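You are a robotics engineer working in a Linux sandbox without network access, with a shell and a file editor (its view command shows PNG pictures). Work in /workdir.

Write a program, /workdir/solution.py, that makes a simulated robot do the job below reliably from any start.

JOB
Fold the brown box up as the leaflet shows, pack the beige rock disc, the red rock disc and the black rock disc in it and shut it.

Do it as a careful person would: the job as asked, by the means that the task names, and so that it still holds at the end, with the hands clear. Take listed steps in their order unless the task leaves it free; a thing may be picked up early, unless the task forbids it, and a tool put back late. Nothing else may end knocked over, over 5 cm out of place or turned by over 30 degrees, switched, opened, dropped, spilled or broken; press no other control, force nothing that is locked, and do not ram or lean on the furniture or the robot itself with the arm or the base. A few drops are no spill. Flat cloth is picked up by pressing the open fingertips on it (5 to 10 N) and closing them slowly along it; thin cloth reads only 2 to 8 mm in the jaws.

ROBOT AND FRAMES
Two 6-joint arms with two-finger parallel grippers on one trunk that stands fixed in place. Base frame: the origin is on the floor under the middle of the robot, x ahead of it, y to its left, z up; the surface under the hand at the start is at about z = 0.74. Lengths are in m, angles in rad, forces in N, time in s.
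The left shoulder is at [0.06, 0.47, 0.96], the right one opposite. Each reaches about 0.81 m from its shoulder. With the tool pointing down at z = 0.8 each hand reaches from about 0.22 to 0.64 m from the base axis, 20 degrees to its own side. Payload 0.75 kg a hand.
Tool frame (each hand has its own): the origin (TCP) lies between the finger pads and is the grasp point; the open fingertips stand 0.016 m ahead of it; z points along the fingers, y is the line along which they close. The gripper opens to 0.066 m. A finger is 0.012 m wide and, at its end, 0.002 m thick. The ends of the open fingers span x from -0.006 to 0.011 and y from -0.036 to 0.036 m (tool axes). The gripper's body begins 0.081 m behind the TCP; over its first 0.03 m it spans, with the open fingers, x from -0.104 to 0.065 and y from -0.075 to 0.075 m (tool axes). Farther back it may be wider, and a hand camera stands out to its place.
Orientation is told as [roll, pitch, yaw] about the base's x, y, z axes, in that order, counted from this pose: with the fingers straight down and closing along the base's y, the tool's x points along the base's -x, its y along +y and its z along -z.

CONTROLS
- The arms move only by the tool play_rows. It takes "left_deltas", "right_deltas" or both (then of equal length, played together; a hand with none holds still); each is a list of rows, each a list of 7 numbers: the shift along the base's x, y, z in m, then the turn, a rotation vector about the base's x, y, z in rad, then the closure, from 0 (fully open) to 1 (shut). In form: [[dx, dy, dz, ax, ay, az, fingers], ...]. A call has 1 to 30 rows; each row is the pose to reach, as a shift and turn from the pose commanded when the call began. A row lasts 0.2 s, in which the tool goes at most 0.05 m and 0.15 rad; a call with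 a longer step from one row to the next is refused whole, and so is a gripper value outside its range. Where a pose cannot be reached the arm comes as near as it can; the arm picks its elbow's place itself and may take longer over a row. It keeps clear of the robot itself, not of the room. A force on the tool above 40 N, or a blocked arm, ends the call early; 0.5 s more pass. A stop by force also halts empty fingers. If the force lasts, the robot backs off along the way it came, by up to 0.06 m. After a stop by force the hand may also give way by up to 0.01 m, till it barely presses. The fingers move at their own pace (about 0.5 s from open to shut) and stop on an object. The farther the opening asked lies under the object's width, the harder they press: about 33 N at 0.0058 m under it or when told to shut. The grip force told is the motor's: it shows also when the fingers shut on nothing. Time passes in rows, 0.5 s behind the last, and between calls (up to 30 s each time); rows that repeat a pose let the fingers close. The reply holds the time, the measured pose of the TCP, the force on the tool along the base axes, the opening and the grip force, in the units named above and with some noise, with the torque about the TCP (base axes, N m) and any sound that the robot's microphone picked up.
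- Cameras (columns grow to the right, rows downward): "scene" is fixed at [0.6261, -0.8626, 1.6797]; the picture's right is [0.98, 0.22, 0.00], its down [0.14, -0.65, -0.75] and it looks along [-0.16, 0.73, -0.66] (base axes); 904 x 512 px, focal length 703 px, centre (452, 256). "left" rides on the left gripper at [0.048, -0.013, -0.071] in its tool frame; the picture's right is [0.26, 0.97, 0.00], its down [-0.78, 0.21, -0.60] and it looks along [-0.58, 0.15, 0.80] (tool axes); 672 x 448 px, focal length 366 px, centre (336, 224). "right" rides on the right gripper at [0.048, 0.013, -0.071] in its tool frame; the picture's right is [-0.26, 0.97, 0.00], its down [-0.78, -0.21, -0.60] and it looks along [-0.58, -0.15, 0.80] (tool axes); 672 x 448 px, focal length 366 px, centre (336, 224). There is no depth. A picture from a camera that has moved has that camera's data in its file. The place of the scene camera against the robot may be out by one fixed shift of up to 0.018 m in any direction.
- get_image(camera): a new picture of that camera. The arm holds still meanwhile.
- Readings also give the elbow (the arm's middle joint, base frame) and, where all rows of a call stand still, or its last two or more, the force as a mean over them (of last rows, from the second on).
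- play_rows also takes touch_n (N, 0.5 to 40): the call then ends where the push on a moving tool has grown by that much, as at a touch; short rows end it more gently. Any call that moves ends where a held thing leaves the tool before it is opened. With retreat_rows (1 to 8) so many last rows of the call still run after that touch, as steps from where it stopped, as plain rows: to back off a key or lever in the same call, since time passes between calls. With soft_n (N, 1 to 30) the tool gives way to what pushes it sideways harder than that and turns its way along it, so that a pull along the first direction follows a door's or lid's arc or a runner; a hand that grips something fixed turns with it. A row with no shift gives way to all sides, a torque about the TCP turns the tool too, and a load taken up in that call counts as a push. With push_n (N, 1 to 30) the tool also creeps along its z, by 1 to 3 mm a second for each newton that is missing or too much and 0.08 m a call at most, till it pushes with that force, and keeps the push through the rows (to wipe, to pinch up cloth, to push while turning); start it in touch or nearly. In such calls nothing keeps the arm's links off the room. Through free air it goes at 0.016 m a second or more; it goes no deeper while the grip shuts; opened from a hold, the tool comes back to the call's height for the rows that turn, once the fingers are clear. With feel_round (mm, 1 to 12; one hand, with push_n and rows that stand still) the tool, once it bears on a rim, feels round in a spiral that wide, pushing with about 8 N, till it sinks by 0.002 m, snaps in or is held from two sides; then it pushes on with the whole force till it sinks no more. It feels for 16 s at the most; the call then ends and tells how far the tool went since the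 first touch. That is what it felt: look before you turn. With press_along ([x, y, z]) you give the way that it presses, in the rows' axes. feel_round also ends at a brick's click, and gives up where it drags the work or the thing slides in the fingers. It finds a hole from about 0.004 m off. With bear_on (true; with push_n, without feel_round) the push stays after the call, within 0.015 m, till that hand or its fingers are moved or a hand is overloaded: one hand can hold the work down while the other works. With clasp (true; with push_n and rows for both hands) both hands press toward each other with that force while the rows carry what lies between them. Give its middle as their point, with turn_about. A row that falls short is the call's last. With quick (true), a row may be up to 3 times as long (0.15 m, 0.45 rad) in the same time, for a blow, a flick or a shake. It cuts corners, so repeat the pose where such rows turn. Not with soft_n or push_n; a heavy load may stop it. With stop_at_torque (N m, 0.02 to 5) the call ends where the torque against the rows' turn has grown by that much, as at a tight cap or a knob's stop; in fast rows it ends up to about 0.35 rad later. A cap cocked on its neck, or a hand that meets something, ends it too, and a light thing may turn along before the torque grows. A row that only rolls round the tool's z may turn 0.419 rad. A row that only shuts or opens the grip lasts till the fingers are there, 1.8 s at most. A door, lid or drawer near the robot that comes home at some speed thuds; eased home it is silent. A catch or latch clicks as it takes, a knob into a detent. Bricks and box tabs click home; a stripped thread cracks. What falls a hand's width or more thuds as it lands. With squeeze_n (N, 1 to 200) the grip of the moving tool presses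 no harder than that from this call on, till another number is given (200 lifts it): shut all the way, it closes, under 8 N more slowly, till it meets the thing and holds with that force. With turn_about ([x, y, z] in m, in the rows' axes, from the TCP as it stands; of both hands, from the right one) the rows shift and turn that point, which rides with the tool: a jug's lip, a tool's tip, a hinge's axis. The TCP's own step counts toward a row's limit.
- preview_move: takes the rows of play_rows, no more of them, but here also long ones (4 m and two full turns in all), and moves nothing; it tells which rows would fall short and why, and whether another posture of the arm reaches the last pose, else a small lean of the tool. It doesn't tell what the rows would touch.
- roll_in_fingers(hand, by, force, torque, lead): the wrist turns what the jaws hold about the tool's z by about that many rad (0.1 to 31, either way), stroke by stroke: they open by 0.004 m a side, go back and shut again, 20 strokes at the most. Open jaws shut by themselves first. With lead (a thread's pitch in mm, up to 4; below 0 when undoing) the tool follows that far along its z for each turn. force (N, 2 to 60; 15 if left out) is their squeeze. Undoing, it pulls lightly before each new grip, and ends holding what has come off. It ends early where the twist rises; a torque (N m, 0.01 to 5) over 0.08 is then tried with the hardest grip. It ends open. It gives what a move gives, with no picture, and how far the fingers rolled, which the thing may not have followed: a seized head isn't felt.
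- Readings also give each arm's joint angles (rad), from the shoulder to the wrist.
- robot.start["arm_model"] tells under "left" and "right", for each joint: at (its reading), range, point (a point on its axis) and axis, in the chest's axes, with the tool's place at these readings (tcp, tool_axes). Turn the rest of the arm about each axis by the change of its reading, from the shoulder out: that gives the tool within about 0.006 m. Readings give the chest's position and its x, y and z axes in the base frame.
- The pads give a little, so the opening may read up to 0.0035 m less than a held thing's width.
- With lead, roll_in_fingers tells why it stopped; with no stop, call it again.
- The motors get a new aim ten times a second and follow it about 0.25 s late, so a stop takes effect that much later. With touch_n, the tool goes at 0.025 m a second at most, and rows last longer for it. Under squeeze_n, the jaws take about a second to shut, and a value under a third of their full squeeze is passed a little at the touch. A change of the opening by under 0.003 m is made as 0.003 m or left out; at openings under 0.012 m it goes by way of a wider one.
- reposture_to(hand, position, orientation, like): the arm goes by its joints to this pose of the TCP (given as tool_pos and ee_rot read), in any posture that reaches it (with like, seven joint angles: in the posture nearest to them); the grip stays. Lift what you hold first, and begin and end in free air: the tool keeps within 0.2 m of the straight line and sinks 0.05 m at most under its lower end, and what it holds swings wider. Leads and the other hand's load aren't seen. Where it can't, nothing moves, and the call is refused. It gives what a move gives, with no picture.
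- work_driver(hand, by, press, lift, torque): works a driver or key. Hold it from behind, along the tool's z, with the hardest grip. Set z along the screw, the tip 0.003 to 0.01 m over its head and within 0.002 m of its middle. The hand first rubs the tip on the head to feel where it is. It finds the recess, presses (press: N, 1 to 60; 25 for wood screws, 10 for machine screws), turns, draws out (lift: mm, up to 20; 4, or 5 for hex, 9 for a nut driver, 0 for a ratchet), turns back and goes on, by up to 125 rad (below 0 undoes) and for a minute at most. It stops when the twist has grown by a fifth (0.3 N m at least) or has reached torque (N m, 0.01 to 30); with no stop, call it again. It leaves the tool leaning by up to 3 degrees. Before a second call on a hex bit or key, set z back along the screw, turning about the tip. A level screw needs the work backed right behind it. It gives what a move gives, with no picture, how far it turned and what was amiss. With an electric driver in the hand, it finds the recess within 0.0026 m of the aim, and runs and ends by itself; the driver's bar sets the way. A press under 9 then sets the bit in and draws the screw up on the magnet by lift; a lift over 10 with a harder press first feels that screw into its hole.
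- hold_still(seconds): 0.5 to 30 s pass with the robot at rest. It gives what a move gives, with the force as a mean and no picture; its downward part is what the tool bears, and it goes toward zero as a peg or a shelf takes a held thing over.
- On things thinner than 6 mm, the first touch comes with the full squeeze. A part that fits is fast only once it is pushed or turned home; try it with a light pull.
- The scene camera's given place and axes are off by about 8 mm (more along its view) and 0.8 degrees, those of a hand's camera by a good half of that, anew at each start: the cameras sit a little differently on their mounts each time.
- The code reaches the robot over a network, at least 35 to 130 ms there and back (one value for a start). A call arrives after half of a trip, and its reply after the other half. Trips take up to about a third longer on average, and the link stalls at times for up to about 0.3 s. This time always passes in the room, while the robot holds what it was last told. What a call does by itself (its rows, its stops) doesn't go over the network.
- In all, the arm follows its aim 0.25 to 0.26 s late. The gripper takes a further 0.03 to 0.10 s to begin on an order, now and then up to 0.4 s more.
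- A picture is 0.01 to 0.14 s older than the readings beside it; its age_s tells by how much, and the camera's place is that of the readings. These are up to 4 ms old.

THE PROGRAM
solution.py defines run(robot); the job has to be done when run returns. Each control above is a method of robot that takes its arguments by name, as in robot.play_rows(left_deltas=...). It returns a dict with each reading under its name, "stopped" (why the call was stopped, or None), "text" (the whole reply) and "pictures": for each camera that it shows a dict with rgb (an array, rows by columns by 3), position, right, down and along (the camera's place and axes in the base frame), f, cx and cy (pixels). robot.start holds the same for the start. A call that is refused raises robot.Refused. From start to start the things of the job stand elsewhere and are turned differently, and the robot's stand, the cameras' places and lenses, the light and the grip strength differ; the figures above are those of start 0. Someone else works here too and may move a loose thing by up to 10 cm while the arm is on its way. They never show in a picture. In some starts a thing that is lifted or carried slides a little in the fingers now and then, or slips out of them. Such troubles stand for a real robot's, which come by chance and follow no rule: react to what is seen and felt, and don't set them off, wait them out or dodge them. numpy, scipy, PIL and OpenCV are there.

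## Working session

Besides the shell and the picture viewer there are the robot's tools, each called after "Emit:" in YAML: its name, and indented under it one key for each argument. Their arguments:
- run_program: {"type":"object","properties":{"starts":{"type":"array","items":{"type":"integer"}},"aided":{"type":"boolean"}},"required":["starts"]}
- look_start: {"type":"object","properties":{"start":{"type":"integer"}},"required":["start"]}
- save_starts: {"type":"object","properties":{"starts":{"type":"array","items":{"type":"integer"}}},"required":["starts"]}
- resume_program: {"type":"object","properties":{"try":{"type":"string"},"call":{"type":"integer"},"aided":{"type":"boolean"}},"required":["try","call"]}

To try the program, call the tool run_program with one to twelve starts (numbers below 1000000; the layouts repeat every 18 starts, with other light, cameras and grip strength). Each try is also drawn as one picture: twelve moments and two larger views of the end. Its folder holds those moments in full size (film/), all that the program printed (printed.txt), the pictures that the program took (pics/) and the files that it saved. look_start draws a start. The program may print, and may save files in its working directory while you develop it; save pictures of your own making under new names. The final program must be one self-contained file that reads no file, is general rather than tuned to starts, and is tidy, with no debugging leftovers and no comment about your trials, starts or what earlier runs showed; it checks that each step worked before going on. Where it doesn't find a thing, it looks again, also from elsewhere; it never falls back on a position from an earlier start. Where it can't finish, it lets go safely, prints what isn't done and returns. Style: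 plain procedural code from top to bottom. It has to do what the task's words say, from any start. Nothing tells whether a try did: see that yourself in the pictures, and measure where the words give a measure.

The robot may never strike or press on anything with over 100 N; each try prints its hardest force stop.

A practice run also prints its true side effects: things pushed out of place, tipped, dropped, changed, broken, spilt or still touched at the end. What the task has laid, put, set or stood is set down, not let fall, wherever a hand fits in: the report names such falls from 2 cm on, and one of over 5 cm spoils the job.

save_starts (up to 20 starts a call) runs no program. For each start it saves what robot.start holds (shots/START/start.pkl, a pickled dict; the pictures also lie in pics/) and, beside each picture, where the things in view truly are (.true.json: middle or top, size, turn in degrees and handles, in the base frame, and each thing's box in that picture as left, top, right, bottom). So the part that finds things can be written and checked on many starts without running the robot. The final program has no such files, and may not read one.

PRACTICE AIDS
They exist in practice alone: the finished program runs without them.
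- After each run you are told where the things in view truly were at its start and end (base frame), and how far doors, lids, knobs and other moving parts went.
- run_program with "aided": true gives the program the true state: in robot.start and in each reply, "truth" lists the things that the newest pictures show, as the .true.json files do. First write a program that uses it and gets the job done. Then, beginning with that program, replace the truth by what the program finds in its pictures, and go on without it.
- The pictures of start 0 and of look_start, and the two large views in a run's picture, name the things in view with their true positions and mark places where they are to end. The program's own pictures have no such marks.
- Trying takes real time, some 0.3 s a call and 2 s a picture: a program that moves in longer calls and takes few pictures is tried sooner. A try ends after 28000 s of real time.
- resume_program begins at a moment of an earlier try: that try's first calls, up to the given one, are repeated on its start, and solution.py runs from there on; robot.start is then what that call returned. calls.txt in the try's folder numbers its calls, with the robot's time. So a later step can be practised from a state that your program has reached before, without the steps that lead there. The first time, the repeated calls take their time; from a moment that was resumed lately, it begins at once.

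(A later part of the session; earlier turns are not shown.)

```bash
cd /workdir && cat src/0_head.py src/1_arm.py src/2_box.py
```

```text
"""Folds the brown mailer box, packs the three rock discs into it and shuts it.

Places on the box are told in its own frame, in mm and degrees: the origin lies on the table under the middle of
the base, X runs to the right side wall and Y toward the lid. A hinge reads 0 when flat and 90 when folded.
Card springs back by about two fifths, so every hinge is bent well past the angle at which it has to stay.
Poses in the base frame are pairs of a position (m) and a rotation matrix.
"""
import re
from itertools import product

import cv2
import numpy as np
from scipy.optimize import least_squares
from scipy.spatial.transform import Rotation

HANDS = ('left', 'right')
OTHER = {'left': 'right', 'right': 'left'}
SIDE = {'left': 1, 'right': -1}
UP = np.array([0., 0., 1.])
TABLE = 0.74
S = {}


class Trouble(Exception):
    """A step did not go as planned."""


# ---------------------------------------------------------------- small geometry

def sin(degrees):
    return np.sin(np.radians(degrees))


def cos(degrees):
    return np.cos(np.radians(degrees))


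def unit(v):
    return np.asarray(v, float) / np.linalg.norm(v)


def turn(axis, angle):
    """Rotation by angle (rad) about a unit axis."""
    K = np.array([[0, -axis[2], axis[1]], [axis[2], 0, -axis[0]], [-axis[1], axis[0], 0]])
    return np.eye(3) + np.sin(angle) * K + (1 - np.cos(angle)) * K @ K


def from_rotvec(w):
    return Rotation.from_rotvec(w).as_matrix()


def to_rotvec(R):
    return Rotation.from_matrix(R).as_rotvec()


def axes(z, y):
    """Tool axes with the fingers along z that close along y."""
    z = unit(z)
    y = unit(np.asarray(y, float) - z * np.dot(y, z))
    return np.c_[np.cross(y, z), y, z]


def heading(azimuth):
    return np.array([cos(azimuth), sin(azimuth), 0])


def lean(azimuth, tilt):
    """Direction of fingers that point down, with their tips swung out toward the azimuth."""
    return heading(azimuth) * sin(tilt) - UP * cos(tilt)


def blend(keys, steps):
    """Straight runs through the key rows, in which no column changes by more than its step."""
    keys = np.array(keys, float)
    rows = [keys[0]]
    for a, b in zip(keys[:-1], keys[1:]):
        n = max(1, int(np.ceil((abs(b - a) / steps).max() - 1e-9)))
        rows += [a + (b - a) * k / n for k in range(1, n + 1)]
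    return rows


def between(a, b, step, swing=0.09, least=1):
    """Poses on the straight way from a (left out) to b."""
    d, w = b[0] - a[0], to_rotvec(b[1] @ a[1].T)
    n = int(max(least, np.ceil(np.linalg.norm(d) / step), np.ceil(np.linalg.norm(w) / swing)))
    return [(a[0] + d * k / n, from_rotvec(w * k / n) @ a[1]) for k in range(1, n + 1)]


def shifted(pose, by):
    return pose[0] + by, pose[1]


# ---------------------------------------------------------------- the arms

DOWN = np.diag([-1., 1., -1.])
TOOL_AT_ZERO = np.array([[0, 0, 1.], [0, 1, 0], [-1, 0, 0]])
JOINT_ZERO = np.array([0, 0, np.pi / 2, 0, 0, 0])
JOINT_RANGE = np.array([[-3.05, 3.05], [-1.815, 1.2217], [0.035, 3.106], [-3.05, 3.05], [-1.8326, 2.199], [-3.05, 3.05]])
JOINT_POINTS = np.array([[0.06, 0.47, 0.912], [0.06, 0.47, 0.96], [0.1196, 0.47, 1.26], [0.3196, 0.47, 1.26],
                         [0.4195, 0.47, 1.26], [0.5242, 0.47, 1.26], [0.6193, 0.47, 1.26]])
FRICTION = np.array([2, 13.5, 5.5, 2.5, 2.5, 2]) * 1e-3     # rad by which each joint trails its command
GIVE = np.array([0, 3, 1.8, 12, 6, 70]) * 1e-3              # rad of sag for each N m of the arm's weight
STIFFNESS = np.array([57, 265, 227, 50, 55, 25.])           # N m / rad
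TIP = np.array([0.003, 0, 0.016])
OPEN = 66.
PARK = {'left': (np.array([0.33, 0.38, 1.05]), DOWN), 'right': (np.array([0.33, -0.38, 1.05]), DOWN)}

# The hand as corner points and as balls (x, y, distance behind the fingertips[, radius]).
HULL = np.array([(a * (0.008 + 0.022 * k), b * (0.021 + 0.029 * k), 0.095 * k)
                 for k in np.linspace(0, 1, 9) for a in (1, -1) for b in (1, -1)]
                + [(x, y, d) for d in (0.092, 0.116) for x in (0.018, -0.018) for y in np.linspace(-0.072, 0.072, 5)]
                + [(-0.103, y, d) for y in (-0.024, 0.024) for d in (0.124, 0.15)]
                + [(0.054, y, d) for y in (-0.02, 0.02) for d in (0.094, 0.12)])
BALLS = np.array([(0, b * y, d, r) for b in (1, -1) for y, d, r in ((0.033, 0.003, 0.004), (0.036, 0.03, 0.013))]
                 + [(x, y, 0.062, 0.015) for y in (0.04, -0.04) for x in (-0.013, 0.013)]
                 + [(x, y, 0.11, 0.018) for x in (-0.012, 0.012) for y in (-0.06, -0.02, 0.02, 0.06)]
                 + [(-0.085, 0, 0.135, 0.036), (-0.05, 0, 0.15, 0.025), (0.05, 0, 0.1, 0.022), (0, 0, 0.15, 0.036),
                    (0, 0, 0.18, 0.04), (0, 0, 0.216, 0.045)])


def forward(hand, q):
    """TCP position and axes, and a point on and the direction of each joint's axis."""
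    s = SIDE[hand]
    home = JOINT_POINTS * [1, s, 1]
    R, t, points, directions = np.eye(3), np.zeros(3), [], []
    for point, axis, angle in zip(home, ([0, 0, -s], [0, 1, 0], [0, 1, 0], [-s, 0, 0], [0, 1, 0], [-s, 0, 0]),
                                  q - JOINT_ZERO):
        points.append(R @ point + t)
        directions.append(R @ axis)
        Q = turn(directions[-1], angle)
        R, t = Q @ R, Q @ (t - points[-1]) + points[-1]
    return R @ home[6] + t, R @ TOOL_AT_ZERO, np.array(points), np.array(directions)


def inverse(hand, pose):
    """Joint angles for a TCP pose, and the least reserve to a limit (below 0: out of reach)."""
    s = SIDE[hand]
    upper, fore, offset = 0.30586, 0.2999, np.arctan2(0.0596, 0.3)
    wrist = pose[0] - 0.1998 * pose[1][:, 2] - JOINT_POINTS[1] * [1, s, 1]
    azimuth, span = np.arctan2(wrist[1], wrist[0]), np.linalg.norm(wrist)
    d = np.clip(span, 0.05, upper + fore - 1e-4)
    shoulder = (np.pi / 2 - np.arctan2(wrist[2], np.hypot(*wrist[:2])) - offset
                - np.arccos((upper ** 2 + d ** 2 - fore ** 2) / (2 * upper * d)))
    elbow = np.pi + offset - np.arccos((upper ** 2 + fore ** 2 - d ** 2) / (2 * upper * fore))
    M = (turn(UP, azimuth) @ turn([0, 1, 0], shoulder + elbow - np.pi / 2)).T @ pose[1] @ TOOL_AT_ZERO.T
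    q = np.array([-s * azimuth, shoulder, elbow, -s * np.arctan2(M[1, 0], -M[2, 0]),
                  np.arccos(np.clip(M[0, 0], -1, 1)), -s * np.arctan2(M[0, 1], M[0, 2])])
    return q, min((q - JOINT_RANGE[:, 0]).min(), (JOINT_RANGE[:, 1] - q).min(), (upper + fore - span) * 10)


def sag(hand, q):
    """How far the arm's weight bends each joint."""
    _, R, P, A = forward(hand, q)
    masses = ((1, 0.79, 0.3 * P[1] + 0.7 * P[2]), (2, 0.32, 0.45 * P[2] + 0.55 * P[3]), (3, 0.41, (P[3] + P[4]) / 2),
              (4, 0.115, P[4] + 0.047 * R[:, 2]), (5, 0.6, P[4] + 0.11 * R[:, 2] - 0.01 * R[:, 0]))
    torque = np.zeros(6)
    for j, mass, centre in masses:
        torque[:j + 1] += (np.cross(centre - P[:j + 1], -9.81 * mass * UP) * A[:j + 1]).sum(1)
    return torque * GIVE


def joints(hand):
    return np.array(S['reading'][hand + '_joint angles'])[[0, 1, 3, 4, 5, 6]]


def tool(hand):
    """Where the hand truly is."""
    return forward(hand, joints(hand) + S['calibration'][hand][:6])[:2]


def opening(hand):
    return S['reading'][hand + '_grip_width'] * 1e3


def on_hand(pose, points):
    return pose[0] + np.c_[points[:, :2], TIP[2] - points[:, 2]] @ pose[1].T


def arm_balls(hand, pose):
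    P = forward(hand, inverse(hand, pose)[0])[2]
    forearm = P[4] + (P[2] - P[4]) * np.array([[0.25], [0.5], [0.75], [1]])
    return np.vstack([on_hand(pose, BALLS), forearm]), np.r_[BALLS[:, 3], [0.04] * 4]


def gap(hand, pose, other_pose):
    """Free space between the two arms."""
    (a, ra), (b, rb) = arm_balls(hand, pose), arm_balls(OTHER[hand], other_pose)
    return (np.linalg.norm(a[:, None] - b, axis=2) - ra[:, None] - rb).min()


def reserves(hand, pose):
    """Distance of a pose from the joint limits, the stretched wrist and the robot's own deck; 1 is plenty."""
    q, limit = inverse(hand, pose)
    P = on_hand(pose, HULL)
    off_deck = np.maximum(np.maximum(0.780 - P[:, 2], P[:, 2] - 0.837), 0)
    return limit / 0.06, (q[4] - 0.12) / 0.15, (2.7 - abs(q[3])) / 0.3, (P[:, 0] + 5 * off_deck - 0.1786).min() / 0.02


def room(hand, pose):
    return min(*reserves(hand, pose), 0.3 + gap(hand, pose, S['aim'][OTHER[hand]]) / 0.025)


# ---------------------------------------------------------------- the box

CARD = 2.6
HALF = CARD / 2


def make_panels():
    """For each panel of the flat blank: its parent, a point on its hinge, the hinge's axis and its outline."""
    def mirrored(half):
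        return half + [(-x, y) for x, y in half[::-1]]

    panels = {
        'base': (None, (0, 0), (1, 0), mirrored([(96.5, -61.5), (96.5, 61.5)])),
        'front': ('base', (0, -61.5), (-1, 0), mirrored([(97.8, -104.7), (97.8, -64), (96.5, -61.5)])),
        'top': ('front', (0, -104.7), (-1, 0), mirrored([(94.5, -111.4), (94.5, -104.7)])),
        'inner': ('top', (0, -111.4), (-1, 0),
                  mirrored([(36.5, -153), (37.5, -155.6), (69, -155.6), (70, -152.9), (92.3, -152.9), (94.5, -111.4)])),
        'back': ('base', (0, 61.5), (1, 0), mirrored([(96.5, 61.5), (96.5, 104.7)])),
        'lid': ('back', (0, 104.7), (1, 0), mirrored([(92.6, 104.7), (92.6, 218.1)])),
        'flap': ('lid', (0, 218), (1, 0), mirrored([(86.8, 218.1), (75.6, 252.5)]))}
    for side, s in (('right', 1), ('left', -1)):
        for name, parent, point, axis, outline in (
                (side, 'base', (s * 96.5, 0), (0, -s), [(96.5, -58.3), (139.8, -58.3), (139.8, 58.3), (96.5, 58.3)]),
                (side + ' front ear', side, (0, -58.3), (-1, 0),
                 [(99.6, -114), (128, -114), (138, -94.5), (138, -58.3), (99.6, -58.3)]),
                (side + ' back ear', side, (0, 58.3), (1, 0),
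                 [(99.4, 58.3), (138, 58.3), (138, 89), (127.7, 108.7), (99.4, 108.7)]),
                (side + ' wing', 'lid', (s * 92, 0), (0, -s),
                 [(92.6, 110.9), (99, 112.2), (106, 117), (113, 124.5), (120, 135), (126.9, 148.8), (126.9, 197.7),
                  (92.6, 211.4)])):
            panels[name] = (parent, point, axis, [(s * x, y) for x, y in outline][::s])
    return {name: (parent, np.r_[point, 0.], np.r_[axis, 0.], np.array(outline, float))
            for name, (parent, point, axis, outline) in panels.items()}


PANELS = make_panels()
NAMES = list(PANELS)
HINGES = NAMES[1:]
SLOTS = [np.array([(s * x, y) for x, y in ((35, -57.2), (35, -52.8), (71.5, -52.8), (71.5, -57.2))][::s]) for s in (1, -1)]


def folded(folds):
    """Each panel's rotation and shift from the flat blank to the box frame."""
    frames = {'base': (np.eye(3), UP * HALF)}
    for name, (parent, point, axis, _) in PANELS.items():
        if parent:
            (R, t), Q = frames[parent], turn(axis, np.radians(folds.get(name, 0)))
            frames[name] = (R @ Q, t + R @ (point - Q @ point))
    return frames


def box_axes(place=None):
    return turn(UP, (S['place'] if place is None else place)[2])


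def from_box(points, place=None):
    place = S['place'] if place is None else place
    return np.asarray(points, float) @ box_axes(place).T * 1e-3 + [place[0], place[1], TABLE]


def to_box(points):
    return (points - from_box([0, 0, 0])) @ box_axes() * 1e3


def at(point, R, finger=0.):
    """Hand pose with a fingertip, so far along the tool's y, on a point of the box frame; R in the box's axes."""
    R = box_axes() @ R
    return from_box(point) - R @ (TIP + [0, finger * 1e-3, 0]), R


def on_panel(name, folds, point, z, y):
    """Like at(), with the point and the tool's axes told on the flat blank and carried along with a panel."""
    R, t = folded(folds)[name]
    return at(R @ point + t, axes(R @ z, R @ y))


def tip(hand, finger=0.):
    p, R = tool(hand)
    return to_box(p + R @ (TIP + [0, finger * 1e-3, 0]))
```

```bash
cd /workdir && cat src/3_sight.py src/4_look.py
```

```text
# ---------------------------------------------------------------- seeing the box

def make_edges(step=4.):
    """Points on the cut edges: panel, place, outward normal and direction on the flat blank."""
    rows = []
    for index, (name, (_, _, _, outline)) in enumerate(PANELS.items()):
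        others = [p[3].astype('f4') for other, p in PANELS.items() if other != name]
        for ring in [outline] + (SLOTS if name == 'base' else []):
            for a, b in zip(ring, np.roll(ring, -1, 0)):
                n, d = int(np.linalg.norm(b - a) / step), unit(b - a)
                for u in (np.arange(n) + 0.5) / n if n > 1 else []:
                    p, normal = a + (b - a) * u, np.array([d[1], -d[0]])
                    hinge = any(cv2.pointPolygonTest(o, tuple(p + 0.7 * normal), False) >= 0 for o in others)
                    rows.append(np.r_[index, p, 0, normal, 0, d, 0, not hinge])
    return np.array(rows)


def make_raster():
    """Which panel covers each square mm of the flat blank."""
    raster = np.full((2 * RASTER_CENTRE,) * 2, 255, np.uint8)
    for index, (_, _, _, outline) in enumerate(PANELS.values()):
        cv2.fillPoly(raster, [np.round(outline + RASTER_CENTRE).astype('i4')], index)
    return raster


RASTER_CENTRE = 260
EDGES, RASTER = make_edges(), make_raster()


def table_colour(pic, maps):
    """The colour of the table for a picture's camera. It is the greenest wide surface in front of the robot."""
    red, warm, bright = (from_above(pic, m)[60:175, 75:225] for m in maps)
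    lit, known = (warm > 0) & (bright > 70), S['green'].get(pic['name'], [9, 0, 1])
    if lit.sum() > 300:
        green = lit & (red < np.percentile(red[lit], 10) + 0.04)
        colour = [np.median(m[green]) for m in (red, warm, bright)]
        if colour[0] - known[0] < (0.04 if green.sum() > 0.2 * (bright > 0).sum() else -0.05):
            S['green'][pic['name']] = known = colour
    return known


def prepared(shot, name):
    """Adds colour maps, measured against the green table so that light and colour cast drop out."""
    pic = dict(shot, name=name, told=(np.array(shot['position'], float),
                                      Rotation.from_matrix(np.array([shot['right'], shot['down'], shot['along']]).T).as_matrix()))
    rgb = cv2.GaussianBlur(shot['rgb'].astype('f4'), (0, 0), 0.7) + 6
    red, warm, bright = np.log(rgb[..., 0] / rgb[..., 1]), np.log(rgb[..., 1] / rgb[..., 2]), rgb.mean(2)
    red0, warm0, bright0 = table_colour(pic, (red, warm, bright))
    red, warm, bright = red - red0, warm - warm0, bright / bright0
    table = (red - 0.5 * warm < 0.085) & (red < 0.12) & (warm > -0.1) & (bright > 0.3)
    card = (red > 0.2) & (red + warm > 0.3) & (bright > 0.25)
    slope = np.hypot(*np.gradient(np.log(bright)))
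    ridge = cv2.GaussianBlur(slope, (0, 0), 0.6 if name == 'scene' else 1.5)
    return dict(pic, red=red, warm=warm, bright=bright, table=table.astype('f4'), card=card.astype('f4'),
                ridge=ridge / (ridge + 0.05))


def camera(pic, calibration=None):
    """True position and axes of a picture's camera."""
    x = S['calibration'][pic['name']] if calibration is None else calibration
    if pic['name'] == 'scene':
        return pic['told'][0] + x[:3], from_rotvec(x[3:]) @ pic['told'][1]
    p0, R0 = forward(pic['name'], pic['joints'])[:2]
    p, R = forward(pic['name'], pic['joints'] + x[:6])[:2]
    return p + R @ (R0.T @ (pic['told'][0] - p0) + x[6:9]), R @ from_rotvec(x[9:]) @ R0.T @ pic['told'][1]


def project(pic, cam, points):
    Q = (points - cam[0]) @ cam[1]
    return Q[..., :2] / np.maximum(Q[..., 2:], 0.01) * pic['f'] + [pic['cx'] - 0.5, pic['cy'] - 0.5]


def sample(image, pixels):
    pixels = pixels.astype('f4').reshape(len(pixels), -1, 2)
    return cv2.remap(image, pixels[..., 0], pixels[..., 1], cv2.INTER_LINEAR)


def silhouette(pic, cam, place, frames):
    mask = np.zeros(pic['red'].shape, np.uint8)

    def fill(name, ring, z, value):
        points = from_box(np.c_[ring, np.full(len(ring), z)] @ frames[name][0].T + frames[name][1], place)
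        cv2.fillPoly(mask, [np.round(np.clip(project(pic, cam, points), -4000, 4000) * 8).astype('i4')], value, shift=3)

    for name, panel in PANELS.items():
        for z in (HALF, 0, -HALF):
            fill(name, panel[3], z, 1)
        for slot in SLOTS if name == 'base' else []:
            fill(name, slot, 0, 0)
    return mask


def carried(index, points, frames, shift=1):
    """Points (or, without shift, directions) of the flat blank, carried to the box frame by their panels."""
    index = index.astype(int)
    R, t = (np.array([frames[name][k] for name in NAMES]) for k in (0, 1))
    return np.einsum('nij,nj->ni', R[index], points) + shift * t[index]


def edges(pic, cam, place, folds):
    """The edge points in view: panel, place on the blank, pixel, outward direction, and whether no card lies behind."""
    frames, index, panel = folded(folds), EDGES[:, 0].astype(int), np.arange(len(NAMES))
    R, t = (np.array([frames[name][k] for name in NAMES]) for k in (0, 1))
    eye = np.einsum('kji,kj->ki', R, (cam[0] - from_box([0, 0, 0], place)) @ box_axes(place) * 1e3 - t)
    view = eye[index] - EDGES[:, 1:4]
    face, cut_shows = np.sign(view[:, 2]), (view * EDGES[:, 4:7]).sum(1) > 0
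    points = EDGES[:, 1:4] + UP * (HALF * face * np.where(cut_shows, -1, 1))[:, None]
    spots, ahead = (carried(index, points + k * EDGES[:, 7:10], frames) for k in (0, 1))
    world = from_box(spots, place)
    pixels = project(pic, cam, world)
    normal = (project(pic, cam, from_box(ahead, place)) - pixels)[:, ::-1] * [-1, 1] * face[:, None]
    normal /= np.linalg.norm(normal, axis=1)[:, None] + 1e-9
    covered = sample(silhouette(pic, cam, place, frames), pixels[:, None] + normal[:, None] * np.array([[-2], [2.2], [3.5]])) > 0
    free = covered[:, 0] & ~covered[:, 1:].any(1)
    rays = np.einsum('kji,nkj->nki', R, spots[:, None] - t) - eye
    share = -eye[:, 2] / rays[..., 2]
    cells = np.clip(eye[:, :2] + share[..., None] * rays[..., :2] + RASTER_CENTRE, 0, len(RASTER) - 1).astype(int)
    hidden = (RASTER[cells[..., 1], cells[..., 0]] == panel) & (share > 0) & (share < 1) & (panel != index[:, None])
    inner = covered.all(1) & ~hidden.any(1) & (EDGES[:, 10] > 0) & (R[index, 2, 2] < 0.95)
    points[inner & cut_shows, 2] = 0
    pixels = project(pic, cam, from_box(carried(index, points, frames), place))
    keep = (free | inner) & ((world - cam[0]) @ cam[1][:, 2] > 0.03)
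    return index[keep], points[keep], pixels[keep], normal[keep], free[keep]


def matched(pic, cam, place, folds, reach):
    """Edge points, each with the line across the picture on which an edge of its kind really shows near it."""
    index, points, pixels, normal, free = edges(pic, cam, place, folds)
    if not len(index):
        return index, points, normal, index
    s, rows = np.arange(-reach - 2.5, reach + 2.6, 0.5), np.arange(len(index))
    red, card, table, ridge = (sample(pic[k], pixels[:, None] + normal[:, None] * s[:, None])
                               for k in ('red', 'card', 'table', 'ridge'))
    rim = (red[:, 3:-7] - red[:, 7:-3]) * (red[:, :-10] - red[:, 10:] > 0.15) * (card[:, :-10] > 0.5) * (table[:, 10:] > 0.5)
    crest = (ridge[:, 5:-5] > np.maximum(ridge[:, 4:-6], ridge[:, 6:-4])) & (np.minimum(card[:, :-10], card[:, 10:]) > 0.5)
    strength = np.where(free[:, None], rim, crest * (ridge[:, 5:-5] - 0.35)) * (1 - 0.3 * abs(s[5:-5]) / (reach + 3))
    first = np.argmax(strength, 1)
    window = red[rows[:, None], first[:, None] + np.arange(11)]
    share = np.clip((window - window[:, -1:]) / np.maximum(window[:, :1] - window[:, -1:], 1e-3), 0, 1)
    level = (pixels * normal).sum(1) + s[first] + np.where(free, 0.5 * (share.sum(1) - 0.5), 2.5)
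    good = strength[rows, first] > 0.05
    return index[good], points[good], normal[good], level[good]


def agreement(pic, cam, place, folds):
    """Each edge point's panel, and its vote: 1 where the picture shows it, -1 where it shows otherwise, 0 if hidden."""
    index, _, pixels, normal, free = edges(pic, cam, place, folds)
    if not len(index):
        return np.zeros((2, 0))
    card, table, ridge = (sample(pic[k], pixels[:, None] + normal[:, None] * np.array([[-2.5], [0], [2.5]]))
                          for k in ('card', 'table', 'ridge'))
    return np.array([index, np.where(free, card[:, 0] * table[:, 2] - table[:, 0] - card[:, 2],
                                     card[:, 0] * card[:, 2] * np.clip(4 * (ridge[:, 1] - 0.35), -1, 1) - table.max(1))])


def misfit(pic, cam, place, frames, match):
    index, points, normal, level = match
    return (project(pic, cam, from_box(carried(index, points, frames), place)) * normal).sum(1) - level


def descend(residuals, x, prior, spread, tolerance, rounds=3):
    """Robust Gauss-Newton steps; returns the parameters, their information matrix and the residuals."""
    for _ in range(rounds):
        r = residuals(x)
        J = np.array([(residuals(x + d) - r) for d in np.diag(spread * 1e-3)]).T / (spread * 1e-3)
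        weight = 1 / (1 + (r / tolerance) ** 2)
        information = J.T @ (J * weight[:, None])
        x = x - np.linalg.solve(information + np.diag(spread ** -2.), J.T @ (weight * r) + (x - prior) / spread ** 2)
    return x, information, residuals(x)


def place_camera(pic):
    """Where a camera must stand to see the flat blank as it does, with the information matrix; None if unclear."""
    cam, frames = camera(pic), folded({})
    _, _, pixels, normal, _ = edges(pic, cam, S['place'], {})
    if len(pixels) < 60:
        return None
    nods = np.radians(np.arange(-9, 9.1, 0.75))
    turns = from_rotvec([(a, b, c) for a in nods for b in nods for c in nods[::4]])
    centre, score = [pic['cx'] - 0.5, pic['cy'] - 0.5], 0
    for side in (-1, 1):
        rays = np.c_[(pixels + 6 * side * normal - centre) / pic['f'], np.ones(len(pixels))][::2] @ turns
        score -= side * sample(pic['card'] - pic['table'], rays[..., :2] / rays[..., 2:] * pic['f'] + centre).sum(1)
    first, x = cam[1] @ turns[np.argmax(score)], np.zeros(6)

    def moved(x):
        return cam[0] + x[:3], from_rotvec(x[3:]) @ first

    for reach in (12, 8, 5, 3, 2, 2):
        match = matched(pic, moved(x), S['place'], {}, reach)
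        if len(match[0]) < 60:
            return None
        x, information, r = descend(lambda x: misfit(pic, moved(x), S['place'], frames, match), x, x,
                                    np.repeat([0.01, 0.03], 3) / np.sqrt(reach), 0.3 * reach)
    return (moved(x), information) if np.median(abs(r)) < 0.5 else None


def calibrate(pics):
    """Finds the joints' offsets, the cameras' true places and the blank's place from pictures of the flat blank."""
    views = []
    for pic in pics:
        found = place_camera(pic)
        if found:
            doubt = np.linalg.inv(found[1]) + np.diag(np.repeat([0.0004, 0.0015], 3) ** 2)
            views.append((pic, found[0], np.linalg.cholesky(np.linalg.inv(doubt)).T))
    if any(sum(view[0]['name'] == name for view in views) < n for name, n in (('left', 4), ('right', 4), ('scene', 1))):
        raise Trouble('too few clear views of the blank')
    spread = np.r_[[0.03, 0.015, 0.02, 0.05, 0.03, 0.04, 0.004, 0.004, 0.004, 0.007, 0.007, 0.002] * 2,
                   [0.02] * 3, [0.015] * 3, 1, 1, 1]
    origin = from_box([0, 0, 0])

    def parts(x):
        return {'left': x[:12], 'right': x[12:24], 'scene': x[24:30]}

    def residuals(x):
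        Q, out = turn(UP, x[32]), []
        for pic, seen, weight in views:
            p, R = camera(pic, parts(x)[pic['name']])
            out.append(weight @ np.r_[(p - origin - [x[30], x[31], 0]) @ Q + origin - seen[0], to_rotvec(Q.T @ R @ seen[1].T)])
        return np.r_[np.concatenate(out), x / spread]

    x = least_squares(residuals, np.zeros(33), loss='soft_l1', f_scale=2, x_scale=spread).x
    if np.sqrt(np.mean(residuals(x)[:-33] ** 2)) > 2.5:
        raise Trouble('the views of the blank do not agree')
    S['calibration'], S['place'] = parts(x), S['place'] + x[30:]


MAP_CORNER, MAP_CELL, MAP_SIZE = np.array([0., -0.5]), 0.004, (225, 300)


def from_above(pic, image, height=0., fineness=1):
    """A picture's map laid out on a level over the table, with rows along the base's x."""
    cells = np.moveaxis(np.indices(np.multiply(MAP_SIZE, fineness)), 0, -1) * MAP_CELL / fineness + MAP_CORNER
    return sample(image.astype('f4'), project(pic, camera(pic), np.dstack([cells, np.full(cells.shape[:2], TABLE + height)])))


def footprint(names, place):
    """The cells of the map that some panels of the flat blank cover."""
    mask = np.zeros(MAP_SIZE, np.uint8)
    for name in names:
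        ring = PANELS[name][3]
        cells = (from_box(np.c_[ring, np.zeros(len(ring))], place)[:, :2] - MAP_CORNER) / MAP_CELL
        cv2.fillPoly(mask, [np.round(cells[:, ::-1] * 8).astype('i4')], 1, shift=3)
    return mask > 0


def search_box(pic, yaws):
    """Looks for the box, folded as it is, all over the table; returns how well it fits (1 at best) and its place."""
    seen, found = from_above(pic, pic['card'] - pic['table']), []
    centre = np.round((S['place'][:2] - MAP_CORNER) / MAP_CELL)
    for yaw in np.radians(yaws):
        shape = silhouette(pic, camera(pic), np.r_[centre * MAP_CELL + MAP_CORNER, yaw], folded(S['folds']))
        inside = cv2.getRectSubPix(from_above(pic, shape), (181, 181), centre[::-1].tolist())
        around = cv2.dilate(inside, np.ones((11, 11))) - inside
        score = cv2.filter2D(seen, -1, inside / inside.sum() - around / around.sum(), borderType=cv2.BORDER_CONSTANT) / 2
        found.append((score.max(), *(np.unravel_index(score.argmax(), MAP_SIZE) * np.array(MAP_CELL) + MAP_CORNER), yaw))
    score, *place = max(found)
    return score, np.array(place)


def angles(x):
    return dict(zip(HINGES, x[3:-6]))


def view(pic, x):
    p, R = camera(pic)
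    return (p, R) if pic['name'] == 'scene' else (p + x[-6:-3], from_rotvec(x[-3:]) @ R)


def refine(pics, x, prior, spread, reaches):
    """Fits the box to pictures. x holds its place, its hinges' angles and a small shift and turn of the hand's camera."""
    def residuals(x):
        frames = folded(angles(x))
        return np.concatenate([misfit(pic, view(pic, x), x[:3], frames, match) for pic, match in zip(pics, matches)]) / 2

    for reach in reaches:
        matches = [matched(pic, view(pic, x), x[:3], angles(x), reach) for pic in pics]
        x, information, _ = descend(residuals, x, prior, spread, 0.15 * reach + 0.1, 2)
    return x, np.sqrt(np.diag(np.linalg.inv(information + np.diag(spread ** -2.))))


def measure(pics, place, before, expected):
    """Finds the box near a place; some hinges have been worked on, and lie between their former and expected angles.

    Returns the share of its edges that agree with the pictures, its place, its folds and their doubts.
    """
    def votes(x):
        return np.hstack([agreement(pic, view(pic, x), x[:3], angles(x)) for pic in pics])

    def scan(x, k, low, high):
        return max((np.r_[x[:k], angle, x[k + 1:]] for angle in np.arange(low, high, 2.)),
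                   key=lambda x: votes(x)[1].sum() - 0.15 * abs(x[k] - prior[k]))

    prior = np.r_[place, [expected.get(name, before[name]) for name in HINGES], np.zeros(6)]
    spread = np.r_[0.02, 0.02, 0.1, [10 if name in expected else 2 if name in S['loose'] else 0.01 for name in HINGES],
                   [0.0015] * 3, [0.005] * 3]
    x, _ = refine(pics, prior, prior, spread, (14, 8, 4))
    for k, name in enumerate(HINGES, 3):
        if name in expected:
            x = scan(x, k, min(before[name], prior[k]) - 16, max(before[name], prior[k]) + 17)
            prior[k] = x[k]
    x, doubt = refine(pics, x, prior, spread, (6, 4, 2))
    for k, name in enumerate(HINGES, 3):
        panel, vote = votes(x)
        against = (vote[panel == NAMES.index(name)] < -0.5).sum()
        if name in S['loose'] and against > 5 and votes(other := scan(x, k, -30, 110))[1].sum() > vote.sum() + against:
            prior[k], spread[k] = other[k], 10
            x, doubt = refine(pics, other, prior, spread, (4, 2))
    vote = votes(x)[1]
    return vote.clip(0).sum() / (abs(vote).sum() + 10), x[:3], angles(x), angles(doubt)


def picture(name):
    shot = call('get_image', camera=name)['pictures'][name]
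    return prepared(dict(shot, joints=None if name == 'scene' else joints(name)), name)


def vantage(hand, point, distance, yaw, roll, pitch):
    """Pose from which a hand's camera looks at a point."""
    R = from_rotvec(UP * yaw) @ Rotation.from_euler('xy', [roll, pitch]).as_matrix() @ DOWN
    sight = unit([-0.422, 0.112 * SIDE[hand], 0.921])
    return point - R @ (sight * distance + [0.048, -0.013 * SIDE[hand], -0.071]), R


def card_points():
    return carried(EDGES[:, 0], EDGES[:, 1:4], folded(S['folds']))


def box_height():
    return card_points()[:, 2].max()


def clearance(poses, behind=0.05):
    """The least free space (mm) between the box and those parts of a hand that lie so far behind its fingertips."""
    card, balls = card_points(), BALLS[BALLS[:, 2] > behind]
    return min((np.linalg.norm(to_box(on_hand(pose, balls))[:, None] - card, axis=2) - balls[:, 3:] * 1e3).min()
               for pose in poses)


def overlook(hand, point, distance):
    """Takes a hand's camera to where it sees a point from above, if there is a way."""
    poses = [vantage(hand, point, distance, yaw, 0, pitch) for yaw in np.arange(-3, 3, 0.4) for pitch in (0, 0.2, 0.43)]
    for pose in sorted(poses, key=lambda pose: abs(inverse(hand, pose)[0] - joints(hand)).max() + pose[1][2, 2]):
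        if room(hand, pose) > 1 and min(room(hand, p) for p in reachable_route(hand, pose, box_height() + 40)) > 0.3:
            return travel(hand, pose, OPEN, box_height() + 40)


def look(expected={}, free=True, others=()):
    """Measures the box anew. If that leaves doubts, and the left hand is free, looks again from elsewhere.

    expected holds the angles that the last piece of work should have left; others are what else may have come of it.
    """
    def best(*starts):
        guesses = [(S['folds'], expected)] + [({**S['folds'], **other}, other) for other in others]
        return max((measure(pics, start, *guess) for start in starts for guess in guesses), key=lambda found: found[0])

    for attempt in range(bool(others), 3 if free else 1):
        if attempt == 1:
            overlook('left', from_box([0, 0.7 * max(box_height() - 50, 0), 0]), 0.22 + 0.0008 * box_height())
        if attempt == 2:
            park('left')
        pics = [picture('scene'), picture('left')]
        found = best(S['place'])
        if found[0] < 0.9:
            place = search_box(pics[0], np.degrees(S['place'][2]) + np.arange(-48, 49, 3))[1]
            found = max(found, best(found[1], place), key=lambda found: found[0])
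        fit, place, folds, doubt = found
        if fit > 0.85 and (attempt or all(doubt[name] < 2.5 for name in expected if name not in ('front', 'top', 'inner'))):
            break
    if fit < 0.7:
        raise Trouble('the box cannot be made out')
    S['place'], S['folds'] = place, folds


# ---------------------------------------------------------------- seeing the table and the discs

# For each piece of work: the panels that lie flat then, and where the box has to be for both arms to reach all of it.
# That is where a x + b y + c yaw + d > 0 (mm, degrees) for each of its (a, b, c, d); the sum is about the mm to spare.
WORK = {'first side': (NAMES, [(1, 0, -2.2, -412), (-0.66, 0.74, 0, 255), (0.6, -0.8, 0.6, -65), (1, 0, 0, -324)]),
        'ears': (NAMES, [(0.12, -0.23, 2.5, 103), (-0.66, 0.74, -0.39, 148), (1, -0.05, 0.16, -342),
                         (-0.71, 0.53, 1.2, 238), (0, 0, -2.6, -26), (0, -1, 0, 250)]),
        'front': ([name for name in NAMES if name not in HANDS and 'ear' not in name],
                  [(0.53, -0.03, 2.2, -91), (-0.47, -0.59, -1.72, 166), (0, 1, 0, -38), (0, 0, -2.6, -42)]),
        'lid': (['base', 'back', 'lid'],
                [(-0.42, -0.85, -0.8, 234), (-0.54, 0.28, 2.08, 224), (0.78, 0.62, -0.18, -285), (0, 0, -2.6, -42)])}
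PLACE_UNITS = np.array([1e3, 1e3, 180 / np.pi])


def hulls(mask, least):
    """Fills out the patches of a map that are larger than so many cells."""
    filled = np.zeros(mask.shape, np.uint8)
    patches = cv2.morphologyEx(mask.astype(np.uint8), cv2.MORPH_OPEN, np.ones((3, 3)))
    for contour in cv2.findContours(patches, cv2.RETR_EXTERNAL, cv2.CHAIN_APPROX_SIMPLE)[0]:
        if cv2.contourArea(contour) > least:
            cv2.fillPoly(filled, [cv2.convexHull(contour)], 1)
    return filled


def depth(mask):
    """How far (mm) each cell lies inside a mask; below 0 outside."""
    inside, outside = (cv2.distanceTransform(m, cv2.DIST_L2, 5) for m in (mask, 1 - mask))
    return (inside - outside) * MAP_CELL * 1e3


def map_table(pic):
    """Brings the maps of the table's top and of the other things on it up to date."""
    table, card, bright = (from_above(pic, pic[k]) for k in ('table', 'card', 'bright'))
    S['top'] = S['top'] | hulls((table > 0.5) | footprint(['base'], S['place']), 3000)
    S['things'] = hulls((table < 0.5) & ((S['things'] > 0) | (depth(S['top']) > 10) & (card < 0.5) & (bright > 0.9)), 100)


def spare(work, places):
    """By how many mm places for a piece of work are in reach, on the table and clear of other things."""
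    def least(field, names):
        x, y = EDGES[np.isin(EDGES[:, 0], [NAMES.index(name) for name in names])][::2, 1:3].T * 1e-3
        c, s = np.cos(places[:, 2:]), np.sin(places[:, 2:])
        spots = np.dstack([places[:, :1] + c * x - s * y, places[:, 1:2] + s * x + c * y])
        return sample(field, (spots - MAP_CORNER)[..., ::-1] / MAP_CELL).min(1)

    (flat, bounds), places = WORK[work], np.atleast_2d(places)
    reach = (np.c_[places * PLACE_UNITS, np.ones(len(places))] @ np.transpose(bounds)).min(1)
    return np.min([reach, least(depth(S['top']), ['base']) + 25, -least(depth(S['things']), flat) - 3], 0)


def has_handle():
    return max(S['folds'][side] for side in HANDS) > 50


def work_place(work):
    """The best place for a piece of work; the present one if it will do."""
    map_table(picture('scene'))
    places = np.vstack([S['place'], np.mgrid[290:411:5, 45:236:5, -40:-17:2].reshape(3, -1).T / PLACE_UNITS])
    if not has_handle():
        places[:, 2] = places[0, 2]
    margin, way = spare(work, places), np.linalg.norm((places - places[0]) * [1e3, 1e3, 150], axis=1)
    return places[np.argmax(np.minimum(margin, 24) - 0.02 * way + 14 * (way == 0))]


def spot_disc(pic, colour):
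    """The middle of the foot of a disc of that colour; None if the picture shows none.

    From afar, card in the shade may pass for beige, so the scene camera is not asked about the box.
    """
    blur, yellow = (0.3, 0.07) if pic['name'] == 'scene' else (1.5, 0.08)
    red, warm, bright = (cv2.GaussianBlur(pic[k], (0, 0), blur) for k in ('red', 'warm', 'bright'))
    mask = {'beige': (red > 0.25) & (red < 0.55) & (warm - 0.4 * red > yellow), 'red': (red > 0.45) & (warm < 0.15),
            'black': (red > 0.05) & (warm < -0.06) & (bright < 0.8)}[colour]
    if pic['name'] == 'scene':
        mask &= silhouette(pic, camera(pic), S['place'], folded(S['folds'])) == 0
    lettering = cv2.getStructuringElement(cv2.MORPH_ELLIPSE, (11, 11))
    levels = [cv2.morphologyEx(from_above(pic, mask, height, 2), cv2.MORPH_CLOSE, lettering) for height in (0.004, 0.022)]
    radius = np.hypot(*(np.indices((31, 31)) - 15)) * 2
    inside, around = radius < 21, (radius > 21) & (radius < 29)
    score = cv2.filter2D(np.minimum(*levels), -1, inside / inside.sum() - around / around.sum())
    cells = np.moveaxis(np.indices(score.shape), 0, -1) * MAP_CELL / 2 + MAP_CORNER
    score *= cv2.resize(S['top'], None, fx=2, fy=2) * (np.linalg.norm(cells - JOINT_POINTS[1, :2] * [1, -1], axis=2) < 0.8)
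    if score.max() < 0.6:
        return None
    peak = (score > score.max() - 0.08) & (np.linalg.norm(cells - cells[score == score.max()][0], axis=2) < 0.01)
    return np.r_[cells[peak].mean(0), TABLE + 0.004]
```

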